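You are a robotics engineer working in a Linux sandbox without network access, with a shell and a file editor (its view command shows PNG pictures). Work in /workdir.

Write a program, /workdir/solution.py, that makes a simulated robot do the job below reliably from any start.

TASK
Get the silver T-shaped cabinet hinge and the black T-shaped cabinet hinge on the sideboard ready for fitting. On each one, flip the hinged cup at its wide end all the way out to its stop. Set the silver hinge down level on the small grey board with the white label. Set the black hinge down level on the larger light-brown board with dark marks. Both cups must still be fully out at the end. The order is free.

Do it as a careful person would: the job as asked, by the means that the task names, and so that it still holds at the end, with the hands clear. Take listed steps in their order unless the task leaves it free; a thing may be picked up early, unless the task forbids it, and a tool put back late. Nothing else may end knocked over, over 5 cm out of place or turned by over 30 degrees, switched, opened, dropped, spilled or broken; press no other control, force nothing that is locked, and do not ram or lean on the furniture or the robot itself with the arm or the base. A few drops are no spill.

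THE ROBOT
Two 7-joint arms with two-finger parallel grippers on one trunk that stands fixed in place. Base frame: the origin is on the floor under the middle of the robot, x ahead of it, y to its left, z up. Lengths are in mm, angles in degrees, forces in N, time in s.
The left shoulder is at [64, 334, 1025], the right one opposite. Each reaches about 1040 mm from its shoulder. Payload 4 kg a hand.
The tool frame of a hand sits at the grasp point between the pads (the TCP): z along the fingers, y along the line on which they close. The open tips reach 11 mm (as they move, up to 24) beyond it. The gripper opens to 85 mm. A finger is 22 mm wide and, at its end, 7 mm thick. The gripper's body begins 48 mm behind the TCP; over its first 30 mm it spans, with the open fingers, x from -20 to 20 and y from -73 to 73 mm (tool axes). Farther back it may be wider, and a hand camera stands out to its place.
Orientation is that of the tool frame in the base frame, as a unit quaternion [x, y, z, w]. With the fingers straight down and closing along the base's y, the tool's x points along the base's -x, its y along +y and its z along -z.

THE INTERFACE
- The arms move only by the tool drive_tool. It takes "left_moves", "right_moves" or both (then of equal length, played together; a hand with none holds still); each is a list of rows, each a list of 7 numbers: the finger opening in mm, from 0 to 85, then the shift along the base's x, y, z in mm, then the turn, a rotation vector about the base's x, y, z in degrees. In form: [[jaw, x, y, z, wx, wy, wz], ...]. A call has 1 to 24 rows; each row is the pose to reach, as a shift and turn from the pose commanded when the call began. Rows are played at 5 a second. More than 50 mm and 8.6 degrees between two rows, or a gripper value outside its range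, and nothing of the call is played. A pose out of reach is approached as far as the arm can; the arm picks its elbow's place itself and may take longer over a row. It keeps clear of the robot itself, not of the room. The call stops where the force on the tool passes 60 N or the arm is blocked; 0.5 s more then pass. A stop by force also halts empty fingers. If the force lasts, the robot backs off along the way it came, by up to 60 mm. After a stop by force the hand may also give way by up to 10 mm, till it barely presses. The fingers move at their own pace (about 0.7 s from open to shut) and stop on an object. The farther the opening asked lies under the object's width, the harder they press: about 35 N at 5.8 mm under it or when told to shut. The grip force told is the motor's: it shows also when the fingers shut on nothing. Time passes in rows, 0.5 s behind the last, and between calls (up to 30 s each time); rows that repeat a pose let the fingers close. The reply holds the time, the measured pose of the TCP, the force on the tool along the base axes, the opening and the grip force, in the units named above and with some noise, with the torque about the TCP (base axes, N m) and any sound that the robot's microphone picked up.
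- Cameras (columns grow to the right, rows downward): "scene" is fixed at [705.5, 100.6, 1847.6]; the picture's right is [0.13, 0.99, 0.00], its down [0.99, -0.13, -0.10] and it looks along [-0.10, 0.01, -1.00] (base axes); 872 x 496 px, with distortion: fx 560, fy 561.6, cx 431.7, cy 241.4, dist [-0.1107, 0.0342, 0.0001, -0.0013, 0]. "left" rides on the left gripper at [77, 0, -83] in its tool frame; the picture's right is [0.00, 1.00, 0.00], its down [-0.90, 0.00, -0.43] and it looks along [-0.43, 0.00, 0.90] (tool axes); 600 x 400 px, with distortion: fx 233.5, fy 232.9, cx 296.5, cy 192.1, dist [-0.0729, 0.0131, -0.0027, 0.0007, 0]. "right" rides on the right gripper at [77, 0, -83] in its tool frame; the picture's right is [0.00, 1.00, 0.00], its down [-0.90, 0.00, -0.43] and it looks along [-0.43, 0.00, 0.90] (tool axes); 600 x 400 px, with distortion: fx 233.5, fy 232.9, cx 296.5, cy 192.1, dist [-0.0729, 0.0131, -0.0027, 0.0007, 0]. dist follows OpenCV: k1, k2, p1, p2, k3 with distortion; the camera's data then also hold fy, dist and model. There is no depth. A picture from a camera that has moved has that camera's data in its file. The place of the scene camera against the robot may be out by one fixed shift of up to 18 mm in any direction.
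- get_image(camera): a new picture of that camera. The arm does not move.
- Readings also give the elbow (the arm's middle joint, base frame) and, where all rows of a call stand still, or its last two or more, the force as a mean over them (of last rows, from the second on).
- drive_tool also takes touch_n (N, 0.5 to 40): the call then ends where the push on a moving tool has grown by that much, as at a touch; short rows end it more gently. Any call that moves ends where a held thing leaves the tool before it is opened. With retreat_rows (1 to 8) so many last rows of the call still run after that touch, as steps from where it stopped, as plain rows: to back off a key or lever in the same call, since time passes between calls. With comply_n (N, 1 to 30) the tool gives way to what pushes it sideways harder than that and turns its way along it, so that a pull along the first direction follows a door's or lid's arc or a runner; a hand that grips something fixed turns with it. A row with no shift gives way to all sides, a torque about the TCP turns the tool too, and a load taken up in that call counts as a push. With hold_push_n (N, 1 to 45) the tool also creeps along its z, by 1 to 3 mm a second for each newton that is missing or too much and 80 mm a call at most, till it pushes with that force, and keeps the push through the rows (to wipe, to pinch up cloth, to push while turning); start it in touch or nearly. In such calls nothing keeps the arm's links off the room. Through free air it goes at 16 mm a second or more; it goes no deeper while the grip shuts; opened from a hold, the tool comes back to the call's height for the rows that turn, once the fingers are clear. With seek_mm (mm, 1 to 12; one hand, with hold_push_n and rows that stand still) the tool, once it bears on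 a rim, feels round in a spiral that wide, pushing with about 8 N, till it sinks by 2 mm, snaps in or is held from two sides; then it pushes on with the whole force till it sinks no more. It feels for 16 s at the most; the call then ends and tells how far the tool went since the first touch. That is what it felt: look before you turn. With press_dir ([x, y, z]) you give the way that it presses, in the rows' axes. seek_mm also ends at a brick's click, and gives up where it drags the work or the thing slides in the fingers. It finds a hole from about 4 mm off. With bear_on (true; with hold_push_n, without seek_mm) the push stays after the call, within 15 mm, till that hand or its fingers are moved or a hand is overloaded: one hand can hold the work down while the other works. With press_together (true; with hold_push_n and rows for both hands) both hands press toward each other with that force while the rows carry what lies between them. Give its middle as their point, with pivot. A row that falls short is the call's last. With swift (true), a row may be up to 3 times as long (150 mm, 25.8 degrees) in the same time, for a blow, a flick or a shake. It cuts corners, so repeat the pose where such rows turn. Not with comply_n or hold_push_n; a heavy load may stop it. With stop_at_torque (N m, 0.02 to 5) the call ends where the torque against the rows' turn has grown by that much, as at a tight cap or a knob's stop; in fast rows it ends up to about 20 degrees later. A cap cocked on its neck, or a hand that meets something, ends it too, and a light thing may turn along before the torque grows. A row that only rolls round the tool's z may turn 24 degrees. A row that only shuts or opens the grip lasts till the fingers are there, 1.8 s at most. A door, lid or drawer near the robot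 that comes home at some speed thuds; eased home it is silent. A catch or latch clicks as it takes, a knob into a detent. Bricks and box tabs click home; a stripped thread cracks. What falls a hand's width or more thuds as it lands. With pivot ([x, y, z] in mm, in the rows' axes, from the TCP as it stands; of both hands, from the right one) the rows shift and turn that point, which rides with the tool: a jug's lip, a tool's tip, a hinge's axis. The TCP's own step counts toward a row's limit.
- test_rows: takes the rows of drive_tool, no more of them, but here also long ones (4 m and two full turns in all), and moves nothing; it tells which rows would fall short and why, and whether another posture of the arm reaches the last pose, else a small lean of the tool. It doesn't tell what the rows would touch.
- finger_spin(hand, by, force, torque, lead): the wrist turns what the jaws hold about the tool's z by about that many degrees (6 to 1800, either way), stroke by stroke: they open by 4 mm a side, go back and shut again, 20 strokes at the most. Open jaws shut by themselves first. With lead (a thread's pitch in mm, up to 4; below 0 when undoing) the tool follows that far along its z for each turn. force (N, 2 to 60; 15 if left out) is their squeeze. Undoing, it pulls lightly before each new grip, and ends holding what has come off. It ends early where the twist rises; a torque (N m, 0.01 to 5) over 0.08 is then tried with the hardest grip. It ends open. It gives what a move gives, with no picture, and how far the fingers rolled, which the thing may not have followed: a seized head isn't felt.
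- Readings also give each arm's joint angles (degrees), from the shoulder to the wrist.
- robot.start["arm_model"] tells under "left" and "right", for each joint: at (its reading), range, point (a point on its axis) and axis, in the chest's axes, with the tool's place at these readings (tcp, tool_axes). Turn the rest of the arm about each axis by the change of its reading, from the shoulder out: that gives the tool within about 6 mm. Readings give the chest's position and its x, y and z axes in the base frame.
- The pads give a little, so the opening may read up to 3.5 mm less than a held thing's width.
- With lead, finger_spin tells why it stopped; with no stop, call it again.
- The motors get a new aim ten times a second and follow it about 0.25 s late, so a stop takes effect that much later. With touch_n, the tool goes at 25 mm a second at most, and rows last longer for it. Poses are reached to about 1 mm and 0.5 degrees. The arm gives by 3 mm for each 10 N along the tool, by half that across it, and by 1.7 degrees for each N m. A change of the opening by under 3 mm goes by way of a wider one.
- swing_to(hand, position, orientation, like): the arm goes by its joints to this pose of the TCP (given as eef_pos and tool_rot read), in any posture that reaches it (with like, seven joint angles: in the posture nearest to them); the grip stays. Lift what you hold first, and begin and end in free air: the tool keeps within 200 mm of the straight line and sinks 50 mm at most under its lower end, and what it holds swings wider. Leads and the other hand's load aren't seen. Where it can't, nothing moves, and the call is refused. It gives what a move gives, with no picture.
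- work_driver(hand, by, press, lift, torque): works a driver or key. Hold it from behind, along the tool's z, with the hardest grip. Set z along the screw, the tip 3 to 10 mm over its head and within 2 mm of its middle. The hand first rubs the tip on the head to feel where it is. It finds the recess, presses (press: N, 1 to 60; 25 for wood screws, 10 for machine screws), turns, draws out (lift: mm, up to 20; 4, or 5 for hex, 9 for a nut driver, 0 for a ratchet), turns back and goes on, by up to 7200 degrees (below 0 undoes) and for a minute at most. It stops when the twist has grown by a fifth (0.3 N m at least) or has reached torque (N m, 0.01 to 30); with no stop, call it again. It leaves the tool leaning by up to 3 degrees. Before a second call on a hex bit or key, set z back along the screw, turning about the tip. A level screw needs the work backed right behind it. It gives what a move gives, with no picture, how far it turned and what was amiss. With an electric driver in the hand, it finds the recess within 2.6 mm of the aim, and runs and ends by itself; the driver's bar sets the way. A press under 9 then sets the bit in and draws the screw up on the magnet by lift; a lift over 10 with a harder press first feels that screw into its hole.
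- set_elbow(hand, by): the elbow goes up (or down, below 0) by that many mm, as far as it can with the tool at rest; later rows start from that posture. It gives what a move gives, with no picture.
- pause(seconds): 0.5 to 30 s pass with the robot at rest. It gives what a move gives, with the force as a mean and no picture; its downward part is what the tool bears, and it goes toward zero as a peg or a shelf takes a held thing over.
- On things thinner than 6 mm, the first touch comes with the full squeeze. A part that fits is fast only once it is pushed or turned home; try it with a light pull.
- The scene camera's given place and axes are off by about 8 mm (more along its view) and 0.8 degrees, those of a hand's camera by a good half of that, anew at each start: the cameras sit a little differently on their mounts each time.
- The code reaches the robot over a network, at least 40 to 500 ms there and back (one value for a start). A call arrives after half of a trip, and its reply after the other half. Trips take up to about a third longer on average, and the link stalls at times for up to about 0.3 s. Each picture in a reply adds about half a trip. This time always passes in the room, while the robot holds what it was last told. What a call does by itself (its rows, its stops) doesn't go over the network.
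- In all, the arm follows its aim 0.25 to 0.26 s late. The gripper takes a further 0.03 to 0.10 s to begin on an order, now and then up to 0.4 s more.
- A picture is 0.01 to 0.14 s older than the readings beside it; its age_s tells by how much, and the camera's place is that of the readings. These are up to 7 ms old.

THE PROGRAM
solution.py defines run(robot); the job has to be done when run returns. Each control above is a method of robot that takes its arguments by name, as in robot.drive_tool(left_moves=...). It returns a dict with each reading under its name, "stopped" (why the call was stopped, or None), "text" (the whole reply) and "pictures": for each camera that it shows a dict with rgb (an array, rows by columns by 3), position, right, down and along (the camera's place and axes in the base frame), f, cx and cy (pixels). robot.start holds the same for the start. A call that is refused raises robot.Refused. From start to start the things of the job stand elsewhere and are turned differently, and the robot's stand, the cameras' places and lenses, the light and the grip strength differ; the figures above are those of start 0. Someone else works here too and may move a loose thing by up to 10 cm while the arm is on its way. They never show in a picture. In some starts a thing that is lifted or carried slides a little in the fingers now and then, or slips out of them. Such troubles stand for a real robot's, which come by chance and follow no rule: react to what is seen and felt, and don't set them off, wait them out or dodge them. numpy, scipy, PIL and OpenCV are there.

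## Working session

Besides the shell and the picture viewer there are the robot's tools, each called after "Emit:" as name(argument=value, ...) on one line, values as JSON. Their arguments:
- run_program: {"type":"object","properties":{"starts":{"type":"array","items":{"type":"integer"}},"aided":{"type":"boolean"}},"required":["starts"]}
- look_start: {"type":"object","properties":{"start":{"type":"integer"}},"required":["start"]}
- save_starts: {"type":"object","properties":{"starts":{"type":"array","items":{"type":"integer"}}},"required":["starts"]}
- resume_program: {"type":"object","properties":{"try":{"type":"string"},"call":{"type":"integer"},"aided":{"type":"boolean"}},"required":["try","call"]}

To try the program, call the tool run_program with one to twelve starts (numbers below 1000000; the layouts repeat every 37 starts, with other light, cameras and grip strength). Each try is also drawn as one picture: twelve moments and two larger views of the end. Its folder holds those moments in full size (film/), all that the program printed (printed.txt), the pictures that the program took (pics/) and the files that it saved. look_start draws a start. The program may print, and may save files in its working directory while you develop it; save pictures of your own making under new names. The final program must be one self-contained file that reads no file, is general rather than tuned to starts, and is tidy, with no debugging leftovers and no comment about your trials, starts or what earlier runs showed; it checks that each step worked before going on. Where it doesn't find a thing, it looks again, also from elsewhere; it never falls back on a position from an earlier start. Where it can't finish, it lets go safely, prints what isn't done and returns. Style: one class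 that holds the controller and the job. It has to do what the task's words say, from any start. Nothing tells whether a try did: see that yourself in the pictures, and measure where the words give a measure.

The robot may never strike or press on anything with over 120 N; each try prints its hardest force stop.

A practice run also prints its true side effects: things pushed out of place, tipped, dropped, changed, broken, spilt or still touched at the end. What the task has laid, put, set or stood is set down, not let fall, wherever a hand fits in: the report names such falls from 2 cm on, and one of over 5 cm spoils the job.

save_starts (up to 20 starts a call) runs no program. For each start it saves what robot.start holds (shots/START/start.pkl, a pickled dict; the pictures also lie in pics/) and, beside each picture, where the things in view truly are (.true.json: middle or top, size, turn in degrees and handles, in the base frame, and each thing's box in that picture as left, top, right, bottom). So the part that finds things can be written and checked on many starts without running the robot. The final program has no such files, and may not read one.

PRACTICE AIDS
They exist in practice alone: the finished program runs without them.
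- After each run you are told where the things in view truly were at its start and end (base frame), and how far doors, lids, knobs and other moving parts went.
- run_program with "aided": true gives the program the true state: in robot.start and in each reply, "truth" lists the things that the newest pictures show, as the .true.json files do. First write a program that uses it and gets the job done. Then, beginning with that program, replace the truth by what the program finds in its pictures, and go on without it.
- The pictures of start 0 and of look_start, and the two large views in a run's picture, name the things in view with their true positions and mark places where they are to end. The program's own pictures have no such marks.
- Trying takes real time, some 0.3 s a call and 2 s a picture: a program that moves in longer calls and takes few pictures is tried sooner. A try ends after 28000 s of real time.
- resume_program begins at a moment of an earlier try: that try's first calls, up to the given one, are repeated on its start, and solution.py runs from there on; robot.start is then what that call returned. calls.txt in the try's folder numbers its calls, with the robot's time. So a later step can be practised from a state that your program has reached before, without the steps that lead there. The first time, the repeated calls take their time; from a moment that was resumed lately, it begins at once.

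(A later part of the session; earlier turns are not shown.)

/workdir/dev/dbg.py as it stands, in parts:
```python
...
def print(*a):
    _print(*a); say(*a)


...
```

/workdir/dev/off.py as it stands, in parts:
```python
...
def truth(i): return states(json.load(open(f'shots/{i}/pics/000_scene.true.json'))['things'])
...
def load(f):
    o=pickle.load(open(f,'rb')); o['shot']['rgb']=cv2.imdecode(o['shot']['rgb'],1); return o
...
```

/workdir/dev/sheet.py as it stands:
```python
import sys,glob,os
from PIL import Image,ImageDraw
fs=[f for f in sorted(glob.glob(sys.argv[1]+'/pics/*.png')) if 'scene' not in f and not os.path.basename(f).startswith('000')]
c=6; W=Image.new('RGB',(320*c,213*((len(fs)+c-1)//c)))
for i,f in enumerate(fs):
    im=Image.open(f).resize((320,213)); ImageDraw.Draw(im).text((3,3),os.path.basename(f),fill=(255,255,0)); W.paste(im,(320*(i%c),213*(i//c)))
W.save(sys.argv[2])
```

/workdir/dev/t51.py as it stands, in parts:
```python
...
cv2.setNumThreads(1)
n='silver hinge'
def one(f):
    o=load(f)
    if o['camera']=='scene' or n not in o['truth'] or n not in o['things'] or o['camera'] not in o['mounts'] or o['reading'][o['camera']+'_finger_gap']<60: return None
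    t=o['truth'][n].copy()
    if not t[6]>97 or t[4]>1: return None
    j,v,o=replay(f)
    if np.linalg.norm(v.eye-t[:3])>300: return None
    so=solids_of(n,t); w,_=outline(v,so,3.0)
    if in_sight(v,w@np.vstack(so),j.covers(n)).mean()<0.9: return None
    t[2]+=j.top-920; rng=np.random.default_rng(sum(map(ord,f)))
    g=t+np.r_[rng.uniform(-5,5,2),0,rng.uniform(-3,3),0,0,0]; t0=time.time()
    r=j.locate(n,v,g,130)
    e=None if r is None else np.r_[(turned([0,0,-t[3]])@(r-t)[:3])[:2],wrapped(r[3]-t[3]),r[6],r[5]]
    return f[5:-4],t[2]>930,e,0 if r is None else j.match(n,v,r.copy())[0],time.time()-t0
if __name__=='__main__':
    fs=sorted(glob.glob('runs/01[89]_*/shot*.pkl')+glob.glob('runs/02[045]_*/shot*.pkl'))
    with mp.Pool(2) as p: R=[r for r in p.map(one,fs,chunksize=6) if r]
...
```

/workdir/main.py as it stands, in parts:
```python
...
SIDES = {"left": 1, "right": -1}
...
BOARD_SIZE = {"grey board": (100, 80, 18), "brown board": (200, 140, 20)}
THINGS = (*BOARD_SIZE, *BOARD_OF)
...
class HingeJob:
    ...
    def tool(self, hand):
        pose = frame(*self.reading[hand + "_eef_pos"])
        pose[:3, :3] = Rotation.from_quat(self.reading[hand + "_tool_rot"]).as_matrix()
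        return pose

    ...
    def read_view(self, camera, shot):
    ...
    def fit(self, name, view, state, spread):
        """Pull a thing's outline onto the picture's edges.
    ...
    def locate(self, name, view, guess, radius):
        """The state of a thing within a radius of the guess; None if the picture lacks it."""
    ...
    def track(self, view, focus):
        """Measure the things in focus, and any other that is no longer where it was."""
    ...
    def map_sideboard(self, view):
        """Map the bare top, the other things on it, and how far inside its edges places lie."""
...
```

Emit:
run_program(starts=[185,190,195,198,201,203,206,210,212,214,215,218])

```text
start 185: the program ran to its end; ended at 414 s after 186 calls; force stops 0; side effects: none; picture: runs/030_start185/film.png
truly, at the start (base frame, mm): cup hinge cup middle [508.0, 210.0, 927.0], turned to -0.0 degrees (shut 0.0, open 100.0); cup hinge middle [558.0, 193.0, 927.0], turned -19.0 degrees; board coupon middle [663.0, 57.0, 929.0], turned -49.0 degrees; cup hinge cup middle [650.0, -53.0, 927.0], turned to -0.0 degrees (shut 0.0, open 100.0); cup hinge middle [681.0, -96.0, 927.0], turned -55.0 degrees; rough beech front middle [785.0, 295.0, 930.0], turned -37.0 degrees; left case latch middle [537.0, -447.0, 934.0], turned to 100.0 degrees (shut 0.0, open 100.0)
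truly, at the end (base frame, mm): cup hinge cup middle [689.0, 29.0, 962.0], turned to 100.0 degrees (shut 0.0, open 100.0); cup hinge middle [657.0, 67.0, 945.0], turned 130.0 degrees; board coupon middle [663.0, 57.0, 929.0], turned -49.0 degrees; cup hinge cup middle [817.0, 273.0, 964.0], turned to 100.0 degrees (shut 0.0, open 100.0); cup hinge middle [777.0, 303.0, 947.0], turned 143.0 degrees; rough beech front middle [785.0, 295.0, 930.0], turned -37.0 degrees
truly, parts that move: cup hinge cup turns from 0 (shut) to 100 (open) degrees: -0 at the start, -0 to -0 on the way, -0 at the end; cup hinge cup turns from 0 (shut) to 100 (open) degrees: -0 at the start, -0 to -0 on the way, -0 at the end; left case latch turns from 0 (shut) to 100 (open) degrees: 100 at the start, 100 to 100 on the way, 100 at the end; cup hinge cup turns from 0 (shut) to 100 (open) degrees: 35.2 at the start, 35.2 to 35.2 on the way, 35.2 at the end; cup hinge cup turns from 0 (shut) to 100 (open) degrees: 35.3 at the start, 35.3 to 35.3 on the way, 35.3 at the end; cup hinge cup turns from 0 (shut) to 100 (open) degrees: 70.8 at the start, 70.8 to 70.8 on the way, 70.8 at the end; cup hinge cup turns from 0 (shut) to 100 (open) degrees: 70.9 at the start, 70.9 to 70.9 on the way, 70.9 at the end; cup hinge cup turns from 0 (shut) to 100 (open) degrees: 70.9 at the start, 70.9 to 70.9 on the way, 70.9 at the end
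The left hand missed its grip.

start 190: the program ran to its end; ended at 435 s after 179 calls; force stops 0; side effects: none; picture: runs/030_start190/film.png
truly, at the start (base frame, mm): cup hinge cup middle [511.0, 157.0, 927.0], turned to -0.0 degrees (shut 0.0, open 100.0); cup hinge middle [486.0, 110.0, 927.0], turned -118.0 degrees; board coupon middle [601.0, 103.0, 929.0], turned -156.0 degrees; cup hinge cup middle [464.0, -132.0, 927.0], turned to -0.0 degrees (shut 0.0, open 100.0); cup hinge middle [493.0, -177.0, 927.0], turned -58.0 degrees; rough beech front middle [928.0, -223.0, 930.0], turned 160.0 degrees
truly, at the end (base frame, mm): cup hinge cup middle [632.0, 118.0, 962.0], turned to 100.0 degrees (shut 0.0, open 100.0); cup hinge middle [587.0, 98.0, 945.0], turned -156.0 degrees; board coupon middle [601.0, 103.0, 929.0], turned -156.0 degrees; cup hinge cup middle [895.0, -235.0, 964.0], turned to 99.9 degrees (shut 0.0, open 100.0); cup hinge middle [941.0, -218.0, 947.0], turned 21.0 degrees; rough beech front middle [928.0, -223.0, 930.0], turned 160.0 degrees
truly, parts that move: cup hinge cup turns from 0 (shut) to 100 (open) degrees: -0 at the start, -0 to -0 on the way, -0 at the end; cup hinge cup turns from 0 (shut) to 100 (open) degrees: -0 at the start, -0 to -0 on the way, -0 at the end; left case latch turns from 0 (shut) to 100 (open) degrees: 100 at the start, 100 to 100 on the way, 100 at the end; tool case lid turns from 180 (shut) to 0 (open) degrees: -0 at the start, -0 to -0 on the way, -0 at the end; cup hinge cup turns from 0 (shut) to 100 (open) degrees: 0 at the start, 0 to 0 on the way, 0 at the end; cup hinge cup turns from 0 (shut) to 100 (open) degrees: -0 at the start, -0 to -0 on the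 way, -0 at the end; cup hinge cup turns from 0 (shut) to 100 (open) degrees: -0 at the start, -0 to -0 on the way, -0 at the end; cup hinge cup turns from 0 (shut) to 100 (open) degrees: -0 at the start, -0 to -0 on the way, -0 at the end
The right hand missed its grip.

start 195: the program ran to its end; ended at 363 s after 159 calls; force stops 0; side effects: none; picture: runs/030_start195/film.png
truly, at the start (base frame, mm): cup hinge cup middle [232.0, 564.0, 927.0], turned to -0.0 degrees (shut 0.0, open 100.0); cup hinge middle [280.0, 587.0, 927.0], turned 25.0 degrees; board coupon middle [372.0, 524.0, 929.0], turned 83.0 degrees; cup hinge cup middle [543.0, 381.0, 927.0], turned to -0.0 degrees (shut 0.0, open 100.0); cup hinge middle [592.0, 401.0, 927.0], turned 23.0 degrees; rough beech front middle [664.0, 736.0, 930.0], turned -45.0 degrees; left case latch middle [731.0, 99.0, 934.0], turned to 100.0 degrees (shut 0.0, open 100.0)
truly, at the end (base frame, mm): cup hinge cup middle [370.0, 488.0, 962.0], turned to 100.0 degrees (shut 0.0, open 100.0); cup hinge middle [376.0, 537.0, 945.0], turned 83.0 degrees; board coupon middle [372.0, 524.0, 929.0], turned 83.0 degrees; cup hinge cup middle [630.0, 727.0, 964.0], turned to 100.0 degrees (shut 0.0, open 100.0); cup hinge middle [678.0, 740.0, 947.0], turned 15.0 degrees; rough beech front middle [664.0, 736.0, 930.0], turned -45.0 degrees
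truly, parts that move: cup hinge cup turns from 0 (shut) to 100 (open) degrees: -0 at the start, -0 to -0 on the way, -0 at the end; cup hinge cup turns from 0 (shut) to 100 (open) degrees: -0 at the start, -0 to -0 on the way, -0 at the end; left case latch turns from 0 (shut) to 100 (open) degrees: 100 at the start, 100 to 100 on the way, 100 at the end; cup hinge cup turns from 0 (shut) to 100 (open) degrees: 0 at the start, 0 to 0 on the way, 0 at the end; cup hinge cup turns from 0 (shut) to 100 (open) degrees: 35.1 at the start, 35.1 to 35.1 on the way, 35.1 at the end; cup hinge cup turns from 0 (shut) to 100 (open) degrees: 35.2 at the start, 35.2 to 35.2 on the way, 35.2 at the end; cup hinge cup turns from 0 (shut) to 100 (open) degrees: 35.2 at the start, 35.2 to 35.2 on the way, 35.2 at the end; cup hinge cup turns from 0 (shut) to 100 (open) degrees: 35.3 at the start, 35.3 to 35.3 on the way, 35.3 at the end
The left hand missed its grip.

start 198: the program ran to its end; ended at 388 s after 165 calls; force stops 0; side effects: none; picture: runs/030_start198/film.png
truly, at the start (base frame, mm): cup hinge cup middle [490.0, 68.0, 927.0], turned to -0.0 degrees (shut 0.0, open 100.0); cup hinge middle [532.0, 36.0, 927.0], turned -38.0 degrees; board coupon middle [644.0, 132.0, 929.0], turned 76.0 degrees; cup hinge cup middle [686.0, -71.0, 927.0], turned to -0.0 degrees (shut 0.0, open 100.0); cup hinge middle [681.0, -124.0, 927.0], turned -95.0 degrees; rough beech front middle [845.0, -73.0, 930.0], turned 115.0 degrees
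truly, at the end (base frame, mm): cup hinge cup middle [641.0, 168.0, 962.0], turned to 100.0 degrees (shut 0.0, open 100.0); cup hinge middle [647.0, 119.0, 945.0], turned -83.0 degrees; board coupon middle [644.0, 132.0, 929.0], turned 76.0 degrees; cup hinge cup middle [874.0, -53.0, 964.0], turned to 100.0 degrees (shut 0.0, open 100.0); cup hinge middle [834.0, -81.0, 947.0], turned -145.0 degrees; rough beech front middle [845.0, -73.0, 930.0], turned 115.0 degrees
truly, parts that move: cup hinge cup turns from 0 (shut) to 100 (open) degrees: -0 at the start, -0 to -0 on the way, 0 at the end; cup hinge cup turns from 0 (shut) to 100 (open) degrees: -0 at the start, -0 to -0 on the way, -0 at the end; left case latch turns from 0 (shut) to 100 (open) degrees: 100 at the start, 100 to 100 on the way, 100 at the end; cup hinge cup turns from 0 (shut) to 100 (open) degrees: 28.5 at the start, 28.5 to 28.5 on the way, 28.5 at the end; cup hinge cup turns from 0 (shut) to 100 (open) degrees: 28.5 at the start, 28.5 to 28.5 on the way, 28.5 at the end; cup hinge cup turns from 0 (shut) to 100 (open) degrees: 28.5 at the start, 28.5 to 28.5 on the way, 28.5 at the end; cup hinge cup turns from 0 (shut) to 100 (open) degrees: 64.5 at the start, 64.5 to 64.5 on the way, 64.5 at the end; cup hinge cup turns from 0 (shut) to 100 (open) degrees: 64.9 at the start, 64.9 to 64.9 on the way, 64.9 at the end
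The silver hinge slipped out of the fingers.

start 201: the program ran to its end; ended at 286 s after 160 calls; force stops 0; side effects: none; picture: runs/030_start201/film.png
truly, at the start (base frame, mm): cup hinge cup middle [573.0, 8.0, 927.0], turned to -0.0 degrees (shut 0.0, open 100.0); cup hinge middle [523.0, -8.0, 927.0], turned -162.0 degrees; board coupon middle [566.0, -258.0, 929.0], turned -133.0 degrees; cup hinge cup middle [674.0, -328.0, 927.0], turned to -0.0 degrees (shut 0.0, open 100.0); cup hinge middle [676.0, -381.0, 927.0], turned -88.0 degrees; rough beech front middle [822.0, -334.0, 930.0], turned -142.0 degrees; left case latch middle [587.0, -547.0, 934.0], turned to 100.0 degrees (shut 0.0, open 100.0); right case latch middle [587.0, -723.0, 934.0], turned to 100.0 degrees (shut 0.0, open 100.0); hex socket middle [760.0, -530.0, 936.0], turned -90.0 degrees; tool case middle [710.0, -635.0, 937.0], turned -90.0 degrees
truly, at the end (base frame, mm): cup hinge cup middle [590.0, -232.0, 962.0], turned to 100.0 degrees (shut 0.0, open 100.0); cup hinge middle [557.0, -268.0, 945.0], turned -133.0 degrees; board coupon middle [566.0, -258.0, 929.0], turned -133.0 degrees; cup hinge cup middle [857.0, -348.0, 964.0], turned to 100.0 degrees (shut 0.0, open 100.0); cup hinge middle [811.0, -330.0, 947.0], turned 159.0 degrees; rough beech front middle [822.0, -334.0, 930.0], turned -142.0 degrees
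truly, parts that move: cup hinge cup turns from 0 (shut) to 100 (open) degrees: -0 at the start, -0 to -0 on the way, -0 at the end; cup hinge cup turns from 0 (shut) to 100 (open) degrees: -0 at the start, -0 to -0 on the way, -0 at the end; left case latch turns from 0 (shut) to 100 (open) degrees: 100 at the start, 100 to 100 on the way, 100 at the end; right case latch turns from 0 (shut) to 100 (open) degrees: 100 at the start, 100 to 100 on the way, 100 at the end; cup hinge cup turns from 0 (shut) to 100 (open) degrees: 35.6 at the start, 35.6 to 35.6 on the way, 35.6 at the end; cup hinge cup turns from 0 (shut) to 100 (open) degrees: 35.7 at the start, 35.7 to 35.7 on the way, 35.7 at the end; cup hinge cup turns from 0 (shut) to 100 (open) degrees: 35.7 at the start, 35.7 to 35.7 on the way, 35.7 at the end; cup hinge cup turns from 0 (shut) to 100 (open) degrees: 73.3 at the start, 73.3 to 73.3 on the way, 73.3 at the end
The right hand missed its grip.

start 203: the program ran to its end; ended at 353 s after 159 calls; force stops 0; side effects: none; picture: runs/030_start203/film.png
truly, at the start (base frame, mm): cup hinge cup middle [537.0, 309.0, 927.0], turned to -0.0 degrees (shut 0.0, open 100.0); cup hinge middle [560.0, 261.0, 927.0], turned -64.0 degrees; board coupon middle [905.0, 93.0, 929.0], turned 179.0 degrees; cup hinge cup middle [731.0, -25.0, 927.0], turned to -0.0 degrees (shut 0.0, open 100.0); cup hinge middle [767.0, -63.0, 927.0], turned -47.0 degrees; rough beech front middle [940.0, -118.0, 930.0], turned -136.0 degrees
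truly, at the end (base frame, mm): cup hinge cup middle [869.0, 94.0, 962.0], turned to 100.0 degrees (shut 0.0, open 100.0); cup hinge middle [918.0, 93.0, 945.0], turned -2.0 degrees; board coupon middle [905.0, 93.0, 929.0], turned 179.0 degrees; cup hinge cup middle [974.0, -103.0, 964.0], turned to 100.0 degrees (shut 0.0, open 100.0); cup hinge middle [929.0, -123.0, 947.0], turned -156.0 degrees; rough beech front middle [940.0, -118.0, 930.0], turned -136.0 degrees
truly, parts that move: cup hinge cup turns from 0 (shut) to 100 (open) degrees: -0 at the start, -0 to 73.3 on the way, 73.3 at the end; cup hinge cup turns from 0 (shut) to 100 (open) degrees: -0 at the start, -0 to -0 on the way, 0 at the end; left case latch turns from 0 (shut) to 100 (open) degrees: 100 at the start, 100 to 100 on the way, 100 at the end; cup hinge cup turns from 0 (shut) to 100 (open) degrees: 0 at the start, 0 to 0 on the way, 0 at the end; cup hinge cup turns from 0 (shut) to 100 (open) degrees: 36.2 at the start, 36.2 to 36.3 on the way, 36.3 at the end; cup hinge cup turns from 0 (shut) to 100 (open) degrees: 36.4 at the start, 36.4 to 36.4 on the way, 36.4 at the end; cup hinge cup turns from 0 (shut) to 100 (open) degrees: 36.4 at the start, 36.4 to 100 on the way, 100 at the end; cup hinge cup turns from 0 (shut) to 100 (open) degrees: 73.3 at the start, 73.3 to 73.3 on the way, 73.3 at the end

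start 206: the program ran to its end; ended at 307 s after 150 calls; force stops 0; side effects: none; picture: runs/030_start206/film.png
truly, at the start (base frame, mm): cup hinge cup middle [830.0, 90.0, 927.0], turned to -0.0 degrees (shut 0.0, open 100.0); cup hinge middle [880.0, 71.0, 927.0], turned -21.0 degrees; board coupon middle [639.0, 60.0, 929.0], turned -130.0 degrees; cup hinge cup middle [674.0, -199.0, 927.0], turned to -0.0 degrees (shut 0.0, open 100.0); cup hinge middle [659.0, -250.0, 927.0], turned -107.0 degrees; rough beech front middle [978.0, -135.0, 930.0], turned 11.0 degrees; left case latch middle [637.0, -447.0, 934.0], turned to 100.0 degrees (shut 0.0, open 100.0)
truly, at the end (base frame, mm): cup hinge cup middle [608.0, 40.0, 962.0], turned to 100.0 degrees (shut 0.0, open 100.0); cup hinge middle [650.0, 65.0, 945.0], turned 30.0 degrees; board coupon middle [639.0, 60.0, 929.0], turned -130.0 degrees; cup hinge cup middle [1017.0, -127.0, 964.0], turned to 100.0 degrees (shut 0.0, open 100.0); cup hinge middle [969.0, -136.0, 947.0], turned -169.0 degrees; rough beech front middle [978.0, -135.0, 930.0], turned 10.0 degrees
truly, parts that move: cup hinge cup turns from 0 (shut) to 100 (open) degrees: -0 at the start, -0 to -0 on the way, -0 at the end; cup hinge cup turns from 0 (shut) to 100 (open) degrees: -0 at the start, -0 to -0 on the way, -0 at the end; left case latch turns from 0 (shut) to 100 (open) degrees: 100 at the start, 100 to 100 on the way, 100 at the end; tool case lid turns from 180 (shut) to 0 (open) degrees: -0 at the start, -0 to -0 on the way, -0 at the end; right case latch turns from 0 (shut) to 100 (open) degrees: 100 at the start, 100 to 100 on the way, 100 at the end; cup hinge cup turns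 from 0 (shut) to 100 (open) degrees: -0 at the start, -0 to -0 on the way, -0 at the end; cup hinge cup turns from 0 (shut) to 100 (open) degrees: -0 at the start, -0 to -0 on the way, -0 at the end; cup hinge cup turns from 0 (shut) to 100 (open) degrees: -0 at the start, -0 to -0 on the way, -0 at the end

start 210: the program ran to its end; ended at 384 s after 168 calls; force stops 0; side effects: none; picture: runs/030_start210/film.png
truly, at the start (base frame, mm): cup hinge cup middle [412.0, 322.0, 927.0], turned to -0.0 degrees (shut 0.0, open 100.0); cup hinge middle [459.0, 298.0, 927.0], turned -27.0 degrees; board coupon middle [657.0, 180.0, 929.0], turned -124.0 degrees; cup hinge cup middle [468.0, 146.0, 927.0], turned to -0.0 degrees (shut 0.0, open 100.0); cup hinge middle [434.0, 106.0, 927.0], turned -131.0 degrees; rough beech front middle [843.0, -120.0, 930.0], turned 154.0 degrees
truly, at the end (base frame, mm): cup hinge cup middle [680.0, 213.0, 962.0], turned to 100.0 degrees (shut 0.0, open 100.0); cup hinge middle [652.0, 172.0, 945.0], turned -124.0 degrees; board coupon middle [657.0, 180.0, 929.0], turned -124.0 degrees; cup hinge cup middle [879.0, -137.0, 964.0], turned to 100.0 degrees (shut 0.0, open 100.0); cup hinge middle [834.0, -115.0, 947.0], turned 154.0 degrees; rough beech front middle [843.0, -120.0, 930.0], turned 154.0 degrees
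truly, parts that move: cup hinge cup turns from 0 (shut) to 100 (open) degrees: -0 at the start, -0 to -0 on the way, -0 at the end; cup hinge cup turns from 0 (shut) to 100 (open) degrees: -0 at the start, -0 to -0 on the way, -0 at the end; cup hinge cup turns from 0 (shut) to 100 (open) degrees: 0 at the start, 0 to 0 on the way, 0 at the end; cup hinge cup turns from 0 (shut) to 100 (open) degrees: -0 at the start, -0 to -0 on the way, -0 at the end; cup hinge cup turns from 0 (shut) to 100 (open) degrees: -0 at the start, -0 to -0 on the way, -0 at the end; cup hinge cup turns from 0 (shut) to 100 (open) degrees: -0 at the start, -0 to -0 on the way, -0 at the end; cup hinge cup turns from 0 (shut) to 100 (open) degrees: -0 at the start, -0 to -0 on the way, -0 at the end; cup hinge cup turns from 0 (shut) to 100 (open) degrees: 0 at the start, 0 to 0 on the way, 0 at the end

start 212: the program ran to its end; ended at 309 s after 149 calls; force stops 0; side effects: none; picture: runs/030_start212/film.png
truly, at the start (base frame, mm): cup hinge cup middle [686.0, 162.0, 927.0], turned to -0.0 degrees (shut 0.0, open 100.0); cup hinge middle [688.0, 109.0, 927.0], turned -88.0 degrees; board coupon middle [704.0, -63.0, 929.0], turned 140.0 degrees; cup hinge cup middle [540.0, -147.0, 927.0], turned to -0.0 degrees (shut 0.0, open 100.0); cup hinge middle [588.0, -169.0, 927.0], turned -25.0 degrees; rough beech front middle [994.0, 5.0, 930.0], turned -53.0 degrees; left case latch middle [637.0, -497.0, 934.0], turned to 100.0 degrees (shut 0.0, open 100.0)
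truly, at the end (base frame, mm): cup hinge cup middle [674.0, -39.0, 962.0], turned to 100.0 degrees (shut 0.0, open 100.0); cup hinge middle [712.0, -70.0, 945.0], turned -40.0 degrees; board coupon middle [704.0, -63.0, 929.0], turned 140.0 degrees; cup hinge cup middle [936.0, -12.0, 964.0], turned to 100.0 degrees (shut 0.0, open 100.0); cup hinge middle [980.0, 10.0, 947.0], turned 26.0 degrees; rough beech front middle [994.0, 5.0, 930.0], turned -53.0 degrees
truly, parts that move: cup hinge cup turns from 0 (shut) to 100 (open) degrees: -0 at the start, -0 to -0 on the way, -0 at the end; cup hinge cup turns from 0 (shut) to 100 (open) degrees: -0 at the start, -0 to -0 on the way, -0 at the end; left case latch turns from 0 (shut) to 100 (open) degrees: 100 at the start, 100 to 100 on the way, 100 at the end; cup hinge cup turns from 0 (shut) to 100 (open) degrees: 0 at the start, 0 to 100 on the way, 100 at the end; cup hinge cup turns from 0 (shut) to 100 (open) degrees: 34.6 at the start, 34.6 to 34.6 on the way, 34.6 at the end; cup hinge cup turns from 0 (shut) to 100 (open) degrees: 34.6 at the start, 34.6 to 34.6 on the way, 34.6 at the end; cup hinge cup turns from 0 (shut) to 100 (open) degrees: 71.5 at the start, 71.5 to 71.5 on the way, 71.5 at the end; cup hinge cup turns from 0 (shut) to 100 (open) degrees: 71.5 at the start, 71.5 to 71.5 on the way, 71.5 at the end
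Not done: the black hinge is not seen on the brown board with its cup out.

start 214: the program ran to its end; ended at 392 s after 148 calls; force stops 0; side effects: none; picture: runs/030_start214/film.png
truly, at the start (base frame, mm): cup hinge cup middle [425.0, 122.0, 927.0], turned to -0.0 degrees (shut 0.0, open 100.0); cup hinge middle [475.0, 105.0, 927.0], turned -19.0 degrees; board coupon middle [568.0, -111.0, 929.0], turned 86.0 degrees; cup hinge cup middle [717.0, -163.0, 927.0], turned to -0.0 degrees (shut 0.0, open 100.0); cup hinge middle [737.0, -211.0, 927.0], turned -68.0 degrees; rough beech front middle [954.0, 96.0, 930.0], turned -58.0 degrees
truly, at the end (base frame, mm): cup hinge cup middle [563.0, -147.0, 962.0], turned to 100.0 degrees (shut 0.0, open 100.0); cup hinge middle [567.0, -98.0, 945.0], turned 86.0 degrees; board coupon middle [568.0, -111.0, 929.0], turned 86.0 degrees; cup hinge cup middle [919.0, 107.0, 964.0], turned to 100.0 degrees (shut 0.0, open 100.0); cup hinge middle [965.0, 91.0, 947.0], turned -19.0 degrees; rough beech front middle [954.0, 96.0, 930.0], turned -58.0 degrees
truly, parts that move: cup hinge cup turns from 0 (shut) to 100 (open) degrees: -0 at the start, -0 to -0 on the way, -0 at the end; cup hinge cup turns from 0 (shut) to 100 (open) degrees: -0 at the start, -0 to -0 on the way, -0 at the end; left case latch turns from 0 (shut) to 100 (open) degrees: 100 at the start, 100 to 100 on the way, 100 at the end; cup hinge cup turns from 0 (shut) to 100 (open) degrees: -0 at the start, -0 to -0 on the way, -0 at the end; cup hinge cup turns from 0 (shut) to 100 (open) degrees: 31.3 at the start, 31.3 to 31.3 on the way, 31.3 at the end; cup hinge cup turns from 0 (shut) to 100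 (open) degrees: 31.3 at the start, 31.3 to 31.3 on the way, 31.3 at the end; cup hinge cup turns from 0 (shut) to 100 (open) degrees: 69.1 at the start, 69.1 to 69.1 on the way, 69.1 at the end; cup hinge cup turns from 0 (shut) to 100 (open) degrees: 69.1 at the start, 69.1 to 69.1 on the way, 69.1 at the end

start 215: the program ran to its end; ended at 293 s after 149 calls; force stops 0; side effects: none; picture: runs/030_start215/film.png
truly, at the start (base frame, mm): cup hinge cup middle [541.0, -38.0, 927.0], turned to -0.0 degrees (shut 0.0, open 100.0); cup hinge middle [532.0, -90.0, 927.0], turned -100.0 degrees; board coupon middle [674.0, -34.0, 929.0], turned 67.0 degrees; cup hinge cup middle [626.0, -399.0, 927.0], turned to -0.0 degrees (shut 0.0, open 100.0); cup hinge middle [597.0, -444.0, 927.0], turned -123.0 degrees; rough beech front middle [936.0, -38.0, 930.0], turned -123.0 degrees; left case latch middle [587.0, -547.0, 934.0], turned to 100.0 degrees (shut 0.0, open 100.0); right case latch middle [587.0, -723.0, 934.0], turned to 100.0 degrees (shut 0.0, open 100.0); hex socket middle [760.0, -530.0, 936.0], turned -90.0 degrees; tool case middle [710.0, -635.0, 937.0], turned -90.0 degrees; hex socket middle [780.0, -570.0, 936.0], turned -90.0 degrees; hex socket middle [800.0, -530.0, 936.0], turned -90.0 degrees
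truly, at the end (base frame, mm): cup hinge cup middle [688.0, 0.0, 962.0], turned to 100.0 degrees (shut 0.0, open 100.0); cup hinge middle [669.0, -46.0, 945.0], turned -112.0 degrees; board coupon middle [674.0, -34.0, 929.0], turned 67.0 degrees; cup hinge cup middle [922.0, -5.0, 964.0], turned to 99.6 degrees (shut 0.0, open 100.0); cup hinge middle [944.0, -50.0, 947.0], turned -63.0 degrees; rough beech front middle [936.0, -38.0, 930.0], turned -123.0 degrees
truly, parts that move: cup hinge cup turns from 0 (shut) to 100 (open) degrees: -0 at the start, -0 to -0 on the way, -0 at the end; cup hinge cup turns from 0 (shut) to 100 (open) degrees: -0 at the start, -0 to 73.3 on the way, 73.3 at the end; left case latch turns from 0 (shut) to 100 (open) degrees: 100 at the start, 100 to 100 on the way, 100 at the end; right case latch turns from 0 (shut) to 100 (open) degrees: 100 at the start, 100 to 100 on the way, 100 at the end; cup hinge cup turns from 0 (shut) to 100 (open) degrees: -0 at the start, -0 to 100 on the way, 100 at the end; cup hinge cup turns from 0 (shut) to 100 (open) degrees: 35.6 at the start, 35.6 to 35.6 on the way, 35.6 at the end; cup hinge cup turns from 0 (shut) to 100 (open) degrees: 35.6 at the start, 35.6 to 35.6 on the way, 35.6 at the end; cup hinge cup turns from 0 (shut) to 100 (open) degrees: 35.7 at the start, 35.7 to 35.7 on the way, 35.7 at the end

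start 218: the program ran to its end; ended at 353 s after 157 calls; force stops 0; side effects: none; picture: runs/030_start218/film.png
truly, at the start (base frame, mm): cup hinge cup middle [551.0, -54.0, 927.0], turned to -0.0 degrees (shut 0.0, open 100.0); cup hinge middle [544.0, -107.0, 927.0], turned -97.0 degrees; board coupon middle [796.0, -125.0, 929.0], turned 162.0 degrees; cup hinge cup middle [678.0, -237.0, 927.0], turned to -0.0 degrees (shut 0.0, open 100.0); cup hinge middle [632.0, -263.0, 927.0], turned -150.0 degrees; rough beech front middle [1005.0, 102.0, 930.0], turned 60.0 degrees
truly, at the end (base frame, mm): cup hinge cup middle [830.0, -137.0, 962.0], turned to 100.0 degrees (shut 0.0, open 100.0); cup hinge middle [783.0, -122.0, 945.0], turned 162.0 degrees; board coupon middle [796.0, -125.0, 929.0], turned 162.0 degrees; cup hinge cup middle [1012.0, 86.0, 964.0], turned to 100.0 degrees (shut 0.0, open 100.0); cup hinge middle [966.0, 103.0, 947.0], turned 159.0 degrees; rough beech front middle [1005.0, 102.0, 930.0], turned 60.0 degrees
truly, parts that move: cup hinge cup turns from 0 (shut) to 100 (open) degrees: -0 at the start, -0 to 73.9 on the way, 73.9 at the end; cup hinge cup turns from 0 (shut) to 100 (open) degrees: -0 at the start, -0 to 71.8 on the way, 71.8 at the end; left case latch turns from 0 (shut) to 100 (open) degrees: 100 at the start, 100 to 100 on the way, 100 at the end; cup hinge cup turns from 0 (shut) to 100 (open) degrees: 0.1 at the start, 0.1 to 100 on the way, 100 at the end; cup hinge cup turns from 0 (shut) to 100 (open) degrees: 37 at the start, 37 to 37 on the way, 37 at the end; cup hinge cup turns from 0 (shut) to 100 (open) degrees: 73.9 at the start, 73.9 to 100 on the way, 100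 at the end; cup hinge cup turns from 0 (shut) to 100 (open) degrees: 73.9 at the start, 73.9 to 73.9 on the way, 73.9 at the end; cup hinge cup turns from 0 (shut) to 100 (open) degrees: 100 at the start, 100 to 100 on the way, 100 at the end
```

```bash
cd /workdir; python3 dev/sheet.py runs/030_start212 /tmp/a.png; python3 dev/sheet.py runs/030_start218 /tmp/b.png; tail -50 runs/030_start212/calls.txt | tr '\n' ';'; echo; tail -50 runs/030_start218/calls.txt | tr '\n' ';'
```

```text
100 219.9 s drive_tool;101 221.2 s drive_tool;102 222.3 s pause;103 222.4 s get_image;104 226.2 s drive_tool;105 230.1 s swing_to;106 230.2 s test_rows;107 231.4 s drive_tool;108 232.5 s pause;109 232.6 s get_image;110 234.0 s drive_tool;111 237.1 s drive_tool;112 238.7 s drive_tool;113 244.2 s drive_tool;114 245.8 s drive_tool;115 246.9 s pause;116 247.0 s get_image;117 248.6 s drive_tool;118 252.7 s drive_tool;119 254.1 s drive_tool;120 255.4 s drive_tool;121 257.4 s drive_tool;122 258.5 s pause;123 258.6 s get_image;124 260.7 s drive_tool;125 264.3 s swing_to;126 264.4 s test_rows;127 265.5 s pause;128 265.6 s get_image;129 269.9 s swing_to;130 270.0 s test_rows;131 271.2 s pause;132 271.3 s get_image;133 280.8 s swing_to;134 280.9 s test_rows;135 282.0 s pause;136 282.1 s get_image;137 286.6 s swing_to;138 286.7 s test_rows;139 287.8 s pause;140 287.9 s get_image;141 296.8 s swing_to;142 296.9 s test_rows;143 298.0 s pause;144 298.1 s get_image;145 302.5 s swing_to;146 302.6 s test_rows;147 303.7 s pause;148 303.8 s get_image;149 309.4 s swing_to;
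108 245.0 s drive_tool;109 246.4 s pause;110 246.7 s get_image;111 254.1 s drive_tool;112 256.8 s swing_to;113 257.2 s test_rows;114 258.9 s drive_tool;115 260.3 s pause;116 260.7 s get_image;117 262.8 s drive_tool;118 265.8 s drive_tool;119 267.7 s drive_tool;120 272.9 s drive_tool;121 275.0 s drive_tool;122 278.3 s drive_tool;123 280.0 s drive_tool;124 281.5 s drive_tool;125 283.1 s drive_tool;126 284.4 s pause;127 284.8 s get_image;128 288.9 s drive_tool;129 294.8 s swing_to;130 301.6 s swing_to;131 302.0 s test_rows;132 303.6 s drive_tool;133 304.9 s pause;134 305.4 s get_image;135 307.7 s drive_tool;136 311.0 s drive_tool;137 312.9 s drive_tool;138 319.2 s drive_tool;139 320.6 s pause;140 320.9 s get_image;141 323.7 s drive_tool;142 327.7 s drive_tool;143 329.6 s drive_tool;144 331.1 s drive_tool;145 332.7 s drive_tool;146 334.1 s pause;147 334.6 s get_image;148 337.0 s drive_tool;149 339.6 s swing_to;150 340.0 s test_rows;151 341.4 s pause;152 341.7 s get_image;153 344.7 s swing_to;154 345.0 s test_rows;155 346.4 s pause;156 346.9 s get_image;157 352.4 s swing_to;
```

View /tmp/a.png

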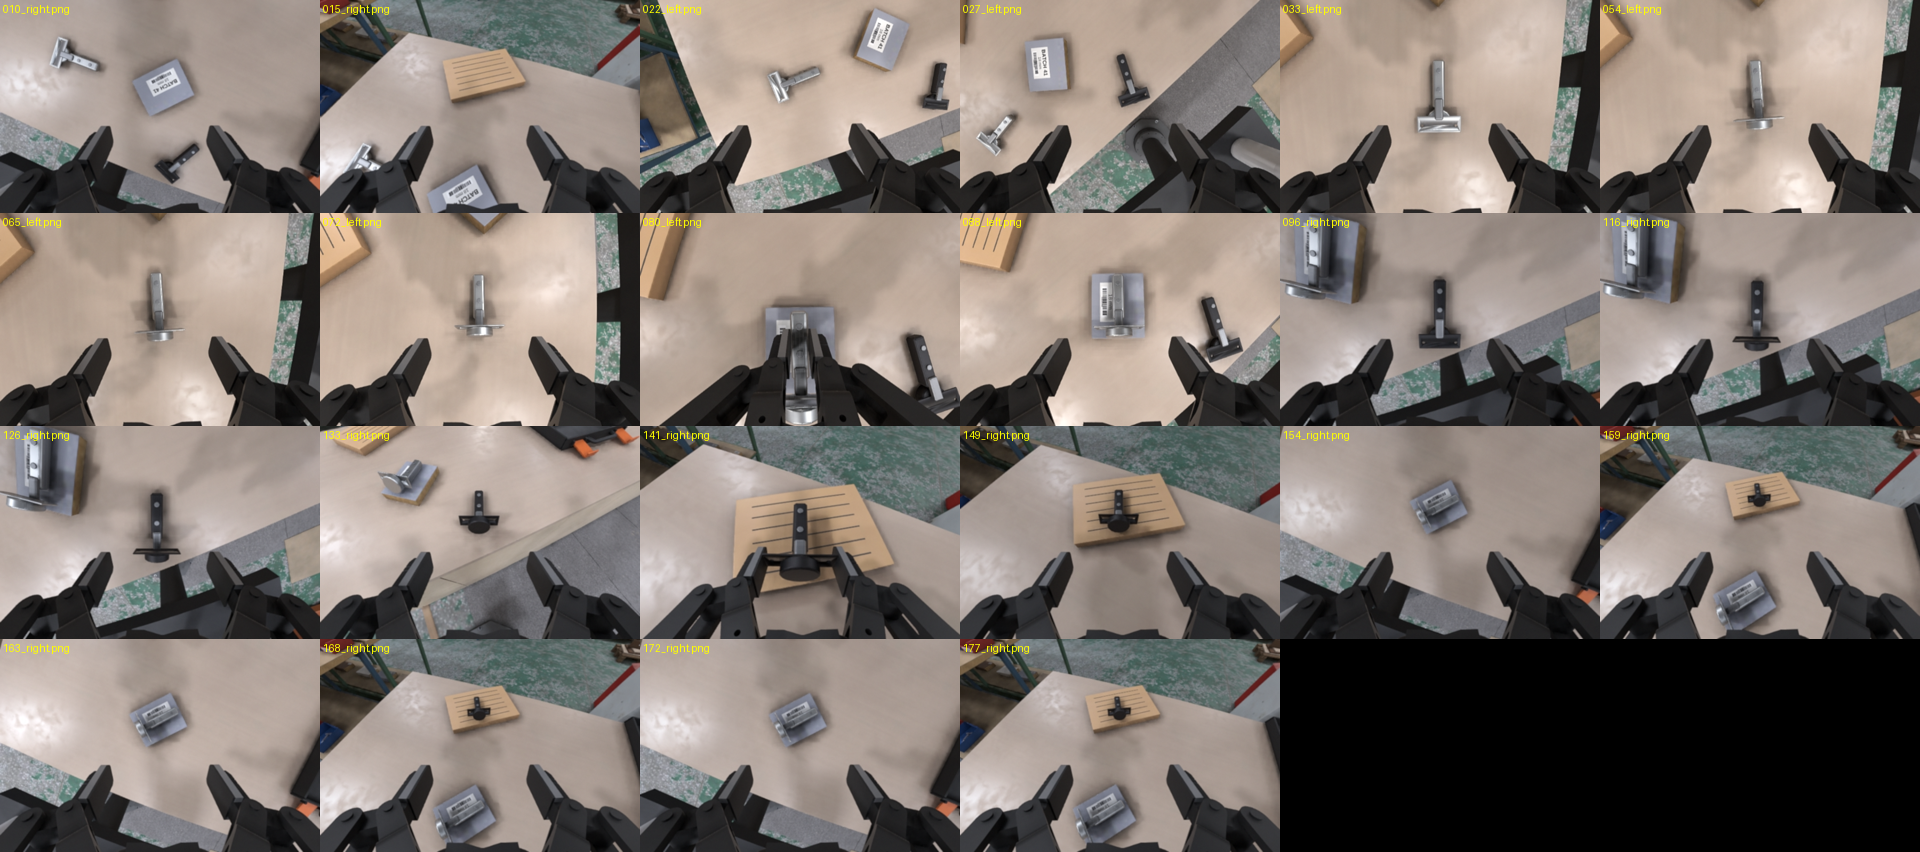

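View /tmp/b.png

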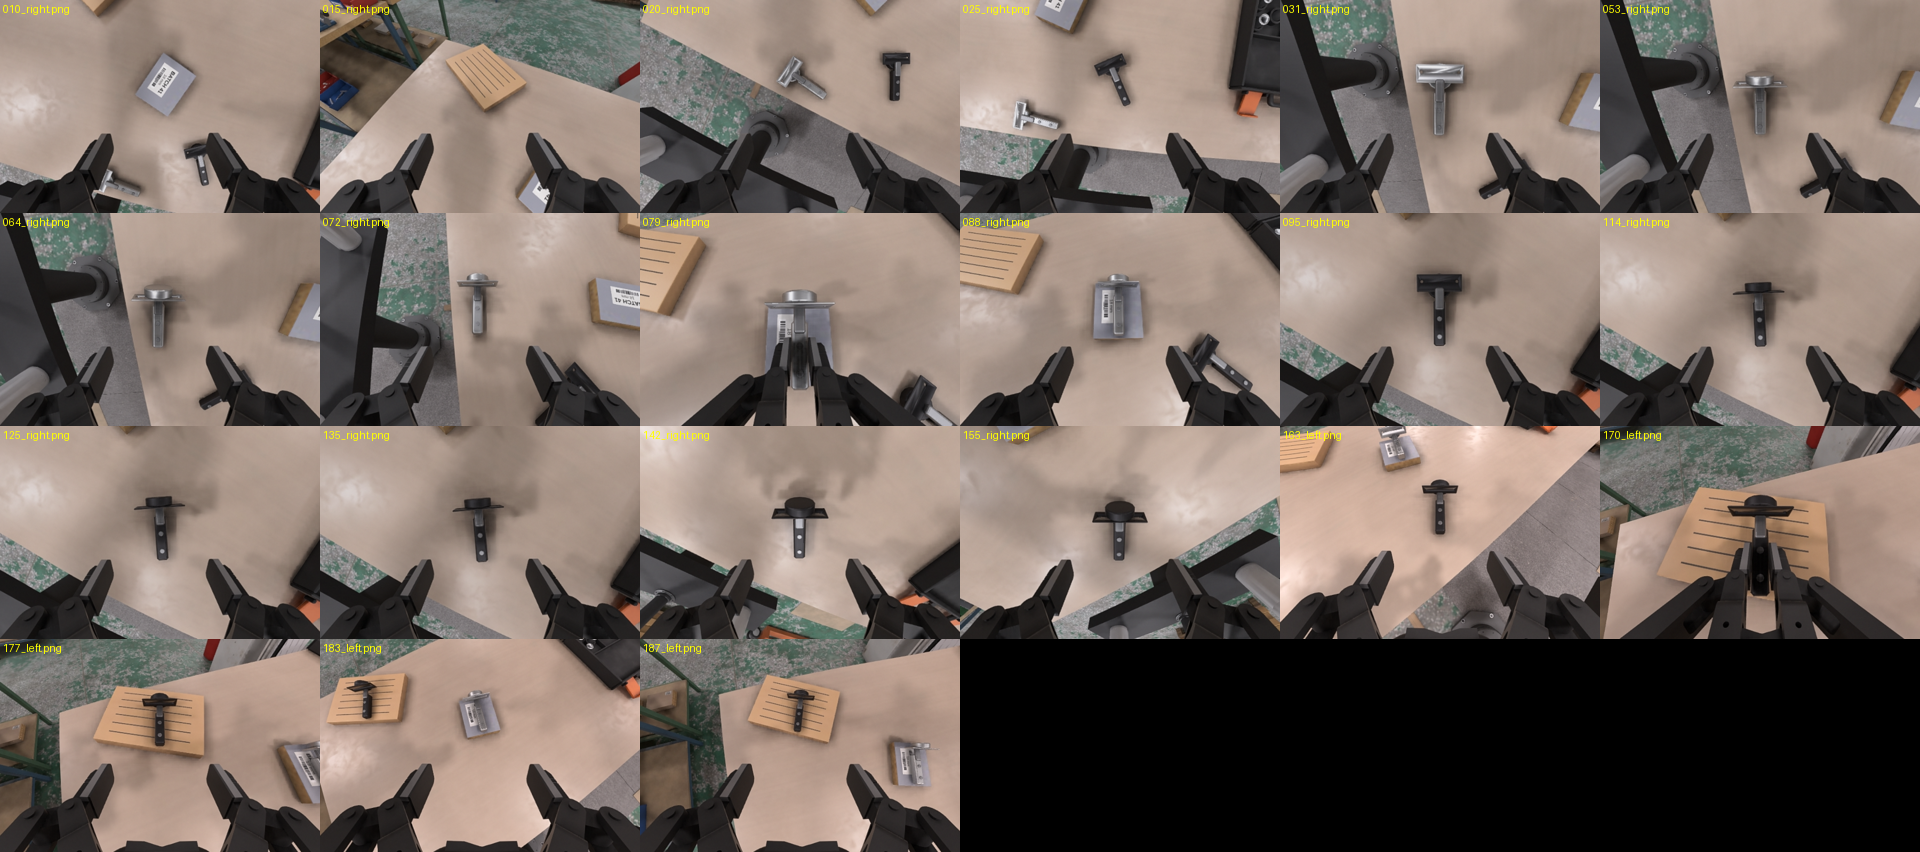

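Emit:
save_starts(starts=[212,218])

```text
shots/212: start.pkl, pics/000_scene.true.json, pics/000_right.true.json, pics/000_left.true.json
shots/218: start.pkl, pics/000_scene.true.json, pics/000_right.true.json, pics/000_left.true.json
```

```bash
cd /workdir; cat > dev/t54.py <<'EOF'
# replay the hand pictures of an un-aided run: what is measured of the black hinge and its board
from dev.off import *
import glob
d,i=sys.argv[1],int(sys.argv[2])
j=job(i); S=j.robot.start
def cam(s):
    P=np.eye(4); P[:3,:3]=Rotation.from_matrix(np.transpose([s['right'],s['down'],s['along']])).as_matrix(); P[:3,3]=s['position']; return P
M={h:np.linalg.inv(j.tool(h))@cam(S['pictures'][h]) for h in SIDES}
for h in SIDES: j.read_view(h,S['pictures'][h])
j.reading=dict(S)
def view(p,gap=85.):
    c=p[:-4].split('_')[-1]
    s={k:np.array(v) if isinstance(v,list) else v for k,v in json.load(open(p[:-3]+'json')).items()}; s['rgb']=cv2.imread(p)[...,::-1].copy()
    if c in SIDES:
        T=cam(s)@np.linalg.inv(M[c]); j.reading[c+'_eef_pos']=T[:3,3]; j.reading[c+'_tool_rot']=Rotation.from_matrix(T[:3,:3]).as_quat(); j.reading[c+'_finger_gap']=gap
    return j.read_view(c,s)
P=[p for p in sorted(glob.glob(d+'/pics/*.png')) if '000_' not in p]
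j.map_sideboard(view(P[0])); j.things=truth(i); L=[];W=[]
for p,n in zip(P[1:5],THINGS):
    v=view(p); j.track(v,[n])
    if n in BOARD_SIZE:
        b=j.fit(n,v,j.things[n],(30,30,30,9,0,0,0))[0]; j.things[n]=b; s=v.eye-b[:3]; L.append(b[2]); W.append(1/(1+(4*np.linalg.norm(s[:2])/s[2])**2)); j.top=np.average(L,weights=W)
        for s in j.things.values(): s[2]=j.top
print('top',j.top,L,j.mount_fits,j.things['brown board'])
x,y,a=map(float,sys.argv[3:6]); t=np.array([x-13*np.cos(np.radians(a)),y-13*np.sin(np.radians(a)),j.top+20,a,0,0,100]); print('true',t)
for k in sys.argv[6:]:
    p=[p for p in P if '/'+k+'_' in p][0]; v=view(p); j.things['black hinge']=t.copy()
    b=j.locate('brown board',v,j.things['brown board'],130); h=j.locate('black hinge',v,t.copy(),130)
    print(k,'board',b,'hinge',h,'off',np.linalg.norm((h-b)[:2]).round(1))
EOF
export OMP_NUM_THREADS=1 OPENBLAS_NUM_THREADS=1; sleep 20; python3 -m dev.t54 runs/030_start212 212 980 10 26 149 159 168 177;  python3 -m dev.t54 runs/030_start218 218 966 103 159 177 187
```

```text
top 921.2508043507594 [np.float64(921.4829158747626), np.float64(918.1241276148128)] {'left': np.float64(0.9318181818181818), 'right': np.float64(0.9375)} [991.53   4.76 921.25 -53.05   0.     0.     0.  ]
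true [968.32   4.3  941.25  26.     0.     0.   100.  ]
149 board [990.86   3.1  921.25 -53.21   0.     0.     0.  ] hinge [965.16   3.31 941.25  26.28   0.     0.    95.8 ] off 25.7
159 board [988.75   3.68 921.25 -52.96   0.     0.     0.  ] hinge [965.59   4.14 941.25  25.87   0.     0.    88.88] off 23.2
168 board [989.05   3.71 921.25 -53.06   0.     0.     0.  ] hinge [965.76   4.43 941.25  25.47   0.     0.    88.8 ] off 23.3
177 board [989.01   3.95 921.25 -53.05   0.     0.     0.  ] hinge [966.14   4.44 941.25  25.21   0.     0.    88.36] off 22.9
top 919.5810143203576 [np.float64(919.9237522306117), np.float64(915.2618778019607)] {'left': np.float64(0.7291666666666666), 'right': np.float64(1.0)} [1002.01  100.97  919.58   59.88    0.      0.      0.  ]
true [978.14  98.34 939.58 159.     0.     0.   100.  ]
177 board [1005.23  104.3   919.58   59.91    0.      0.      0.  ] hinge [979.78 101.1  939.58 159.13   0.     0.   100.  ] off 25.7
187 board [1004.48  104.2   919.58   59.95    0.      0.      0.  ] hinge [978.75 101.12 939.58 159.41   0.     0.   100.  ] off 25.9
```

```bash
cd /workdir; grep -n "LOOKS_OUT\|NEARLY_OUT" dev/main_v7.py | head; sed -e "s/^n='silver hinge'/n='black hinge'/" -e "s/>300: return None/>420: return None/" -e "s/    pickle.dump(R.*/    pickle.dump(R,open('blk.pkl','wb'))/" -e "s#runs/01\[89\]_#runs/01[3589]_#" dev/t51.py > dev/t55.py; export OMP_NUM_THREADS=1 OPENBLAS_NUM_THREADS=1; time timeout 560 python3 -m dev.t55
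```

```text
38:NEARLY_OUT = 90.0  # a picture cannot tell a cup beyond this from one at its stop
233:    cup = min(cup, NEARLY_OUT)
1146:        fallen_back = self.is_placed(hinge) and self.things[hinge][6] < NEARLY_OUT
1208:            pressing = self.things[hinge][6] >= NEARLY_OUT
1211:            if self.things[hinge][6] < NEARLY_OUT:
table 125 none 0 |dx|>3 2 rolled 0 cup [96. 96. 96. 96. 97. 97. 97. 97. 98. 98. 98. 98.] sure [0.89 0.92 0.96 0.98] t 0.4
board 91 none 0 |dx|>3 3 rolled 0 cup [94. 94. 95. 95. 96. 96. 97. 97. 97. 97. 97. 97.] sure [0.84 0.92 0.97 0.99] t 0.5
real	1m17.492s
user	2m25.231s
sys	0m5.600s
```

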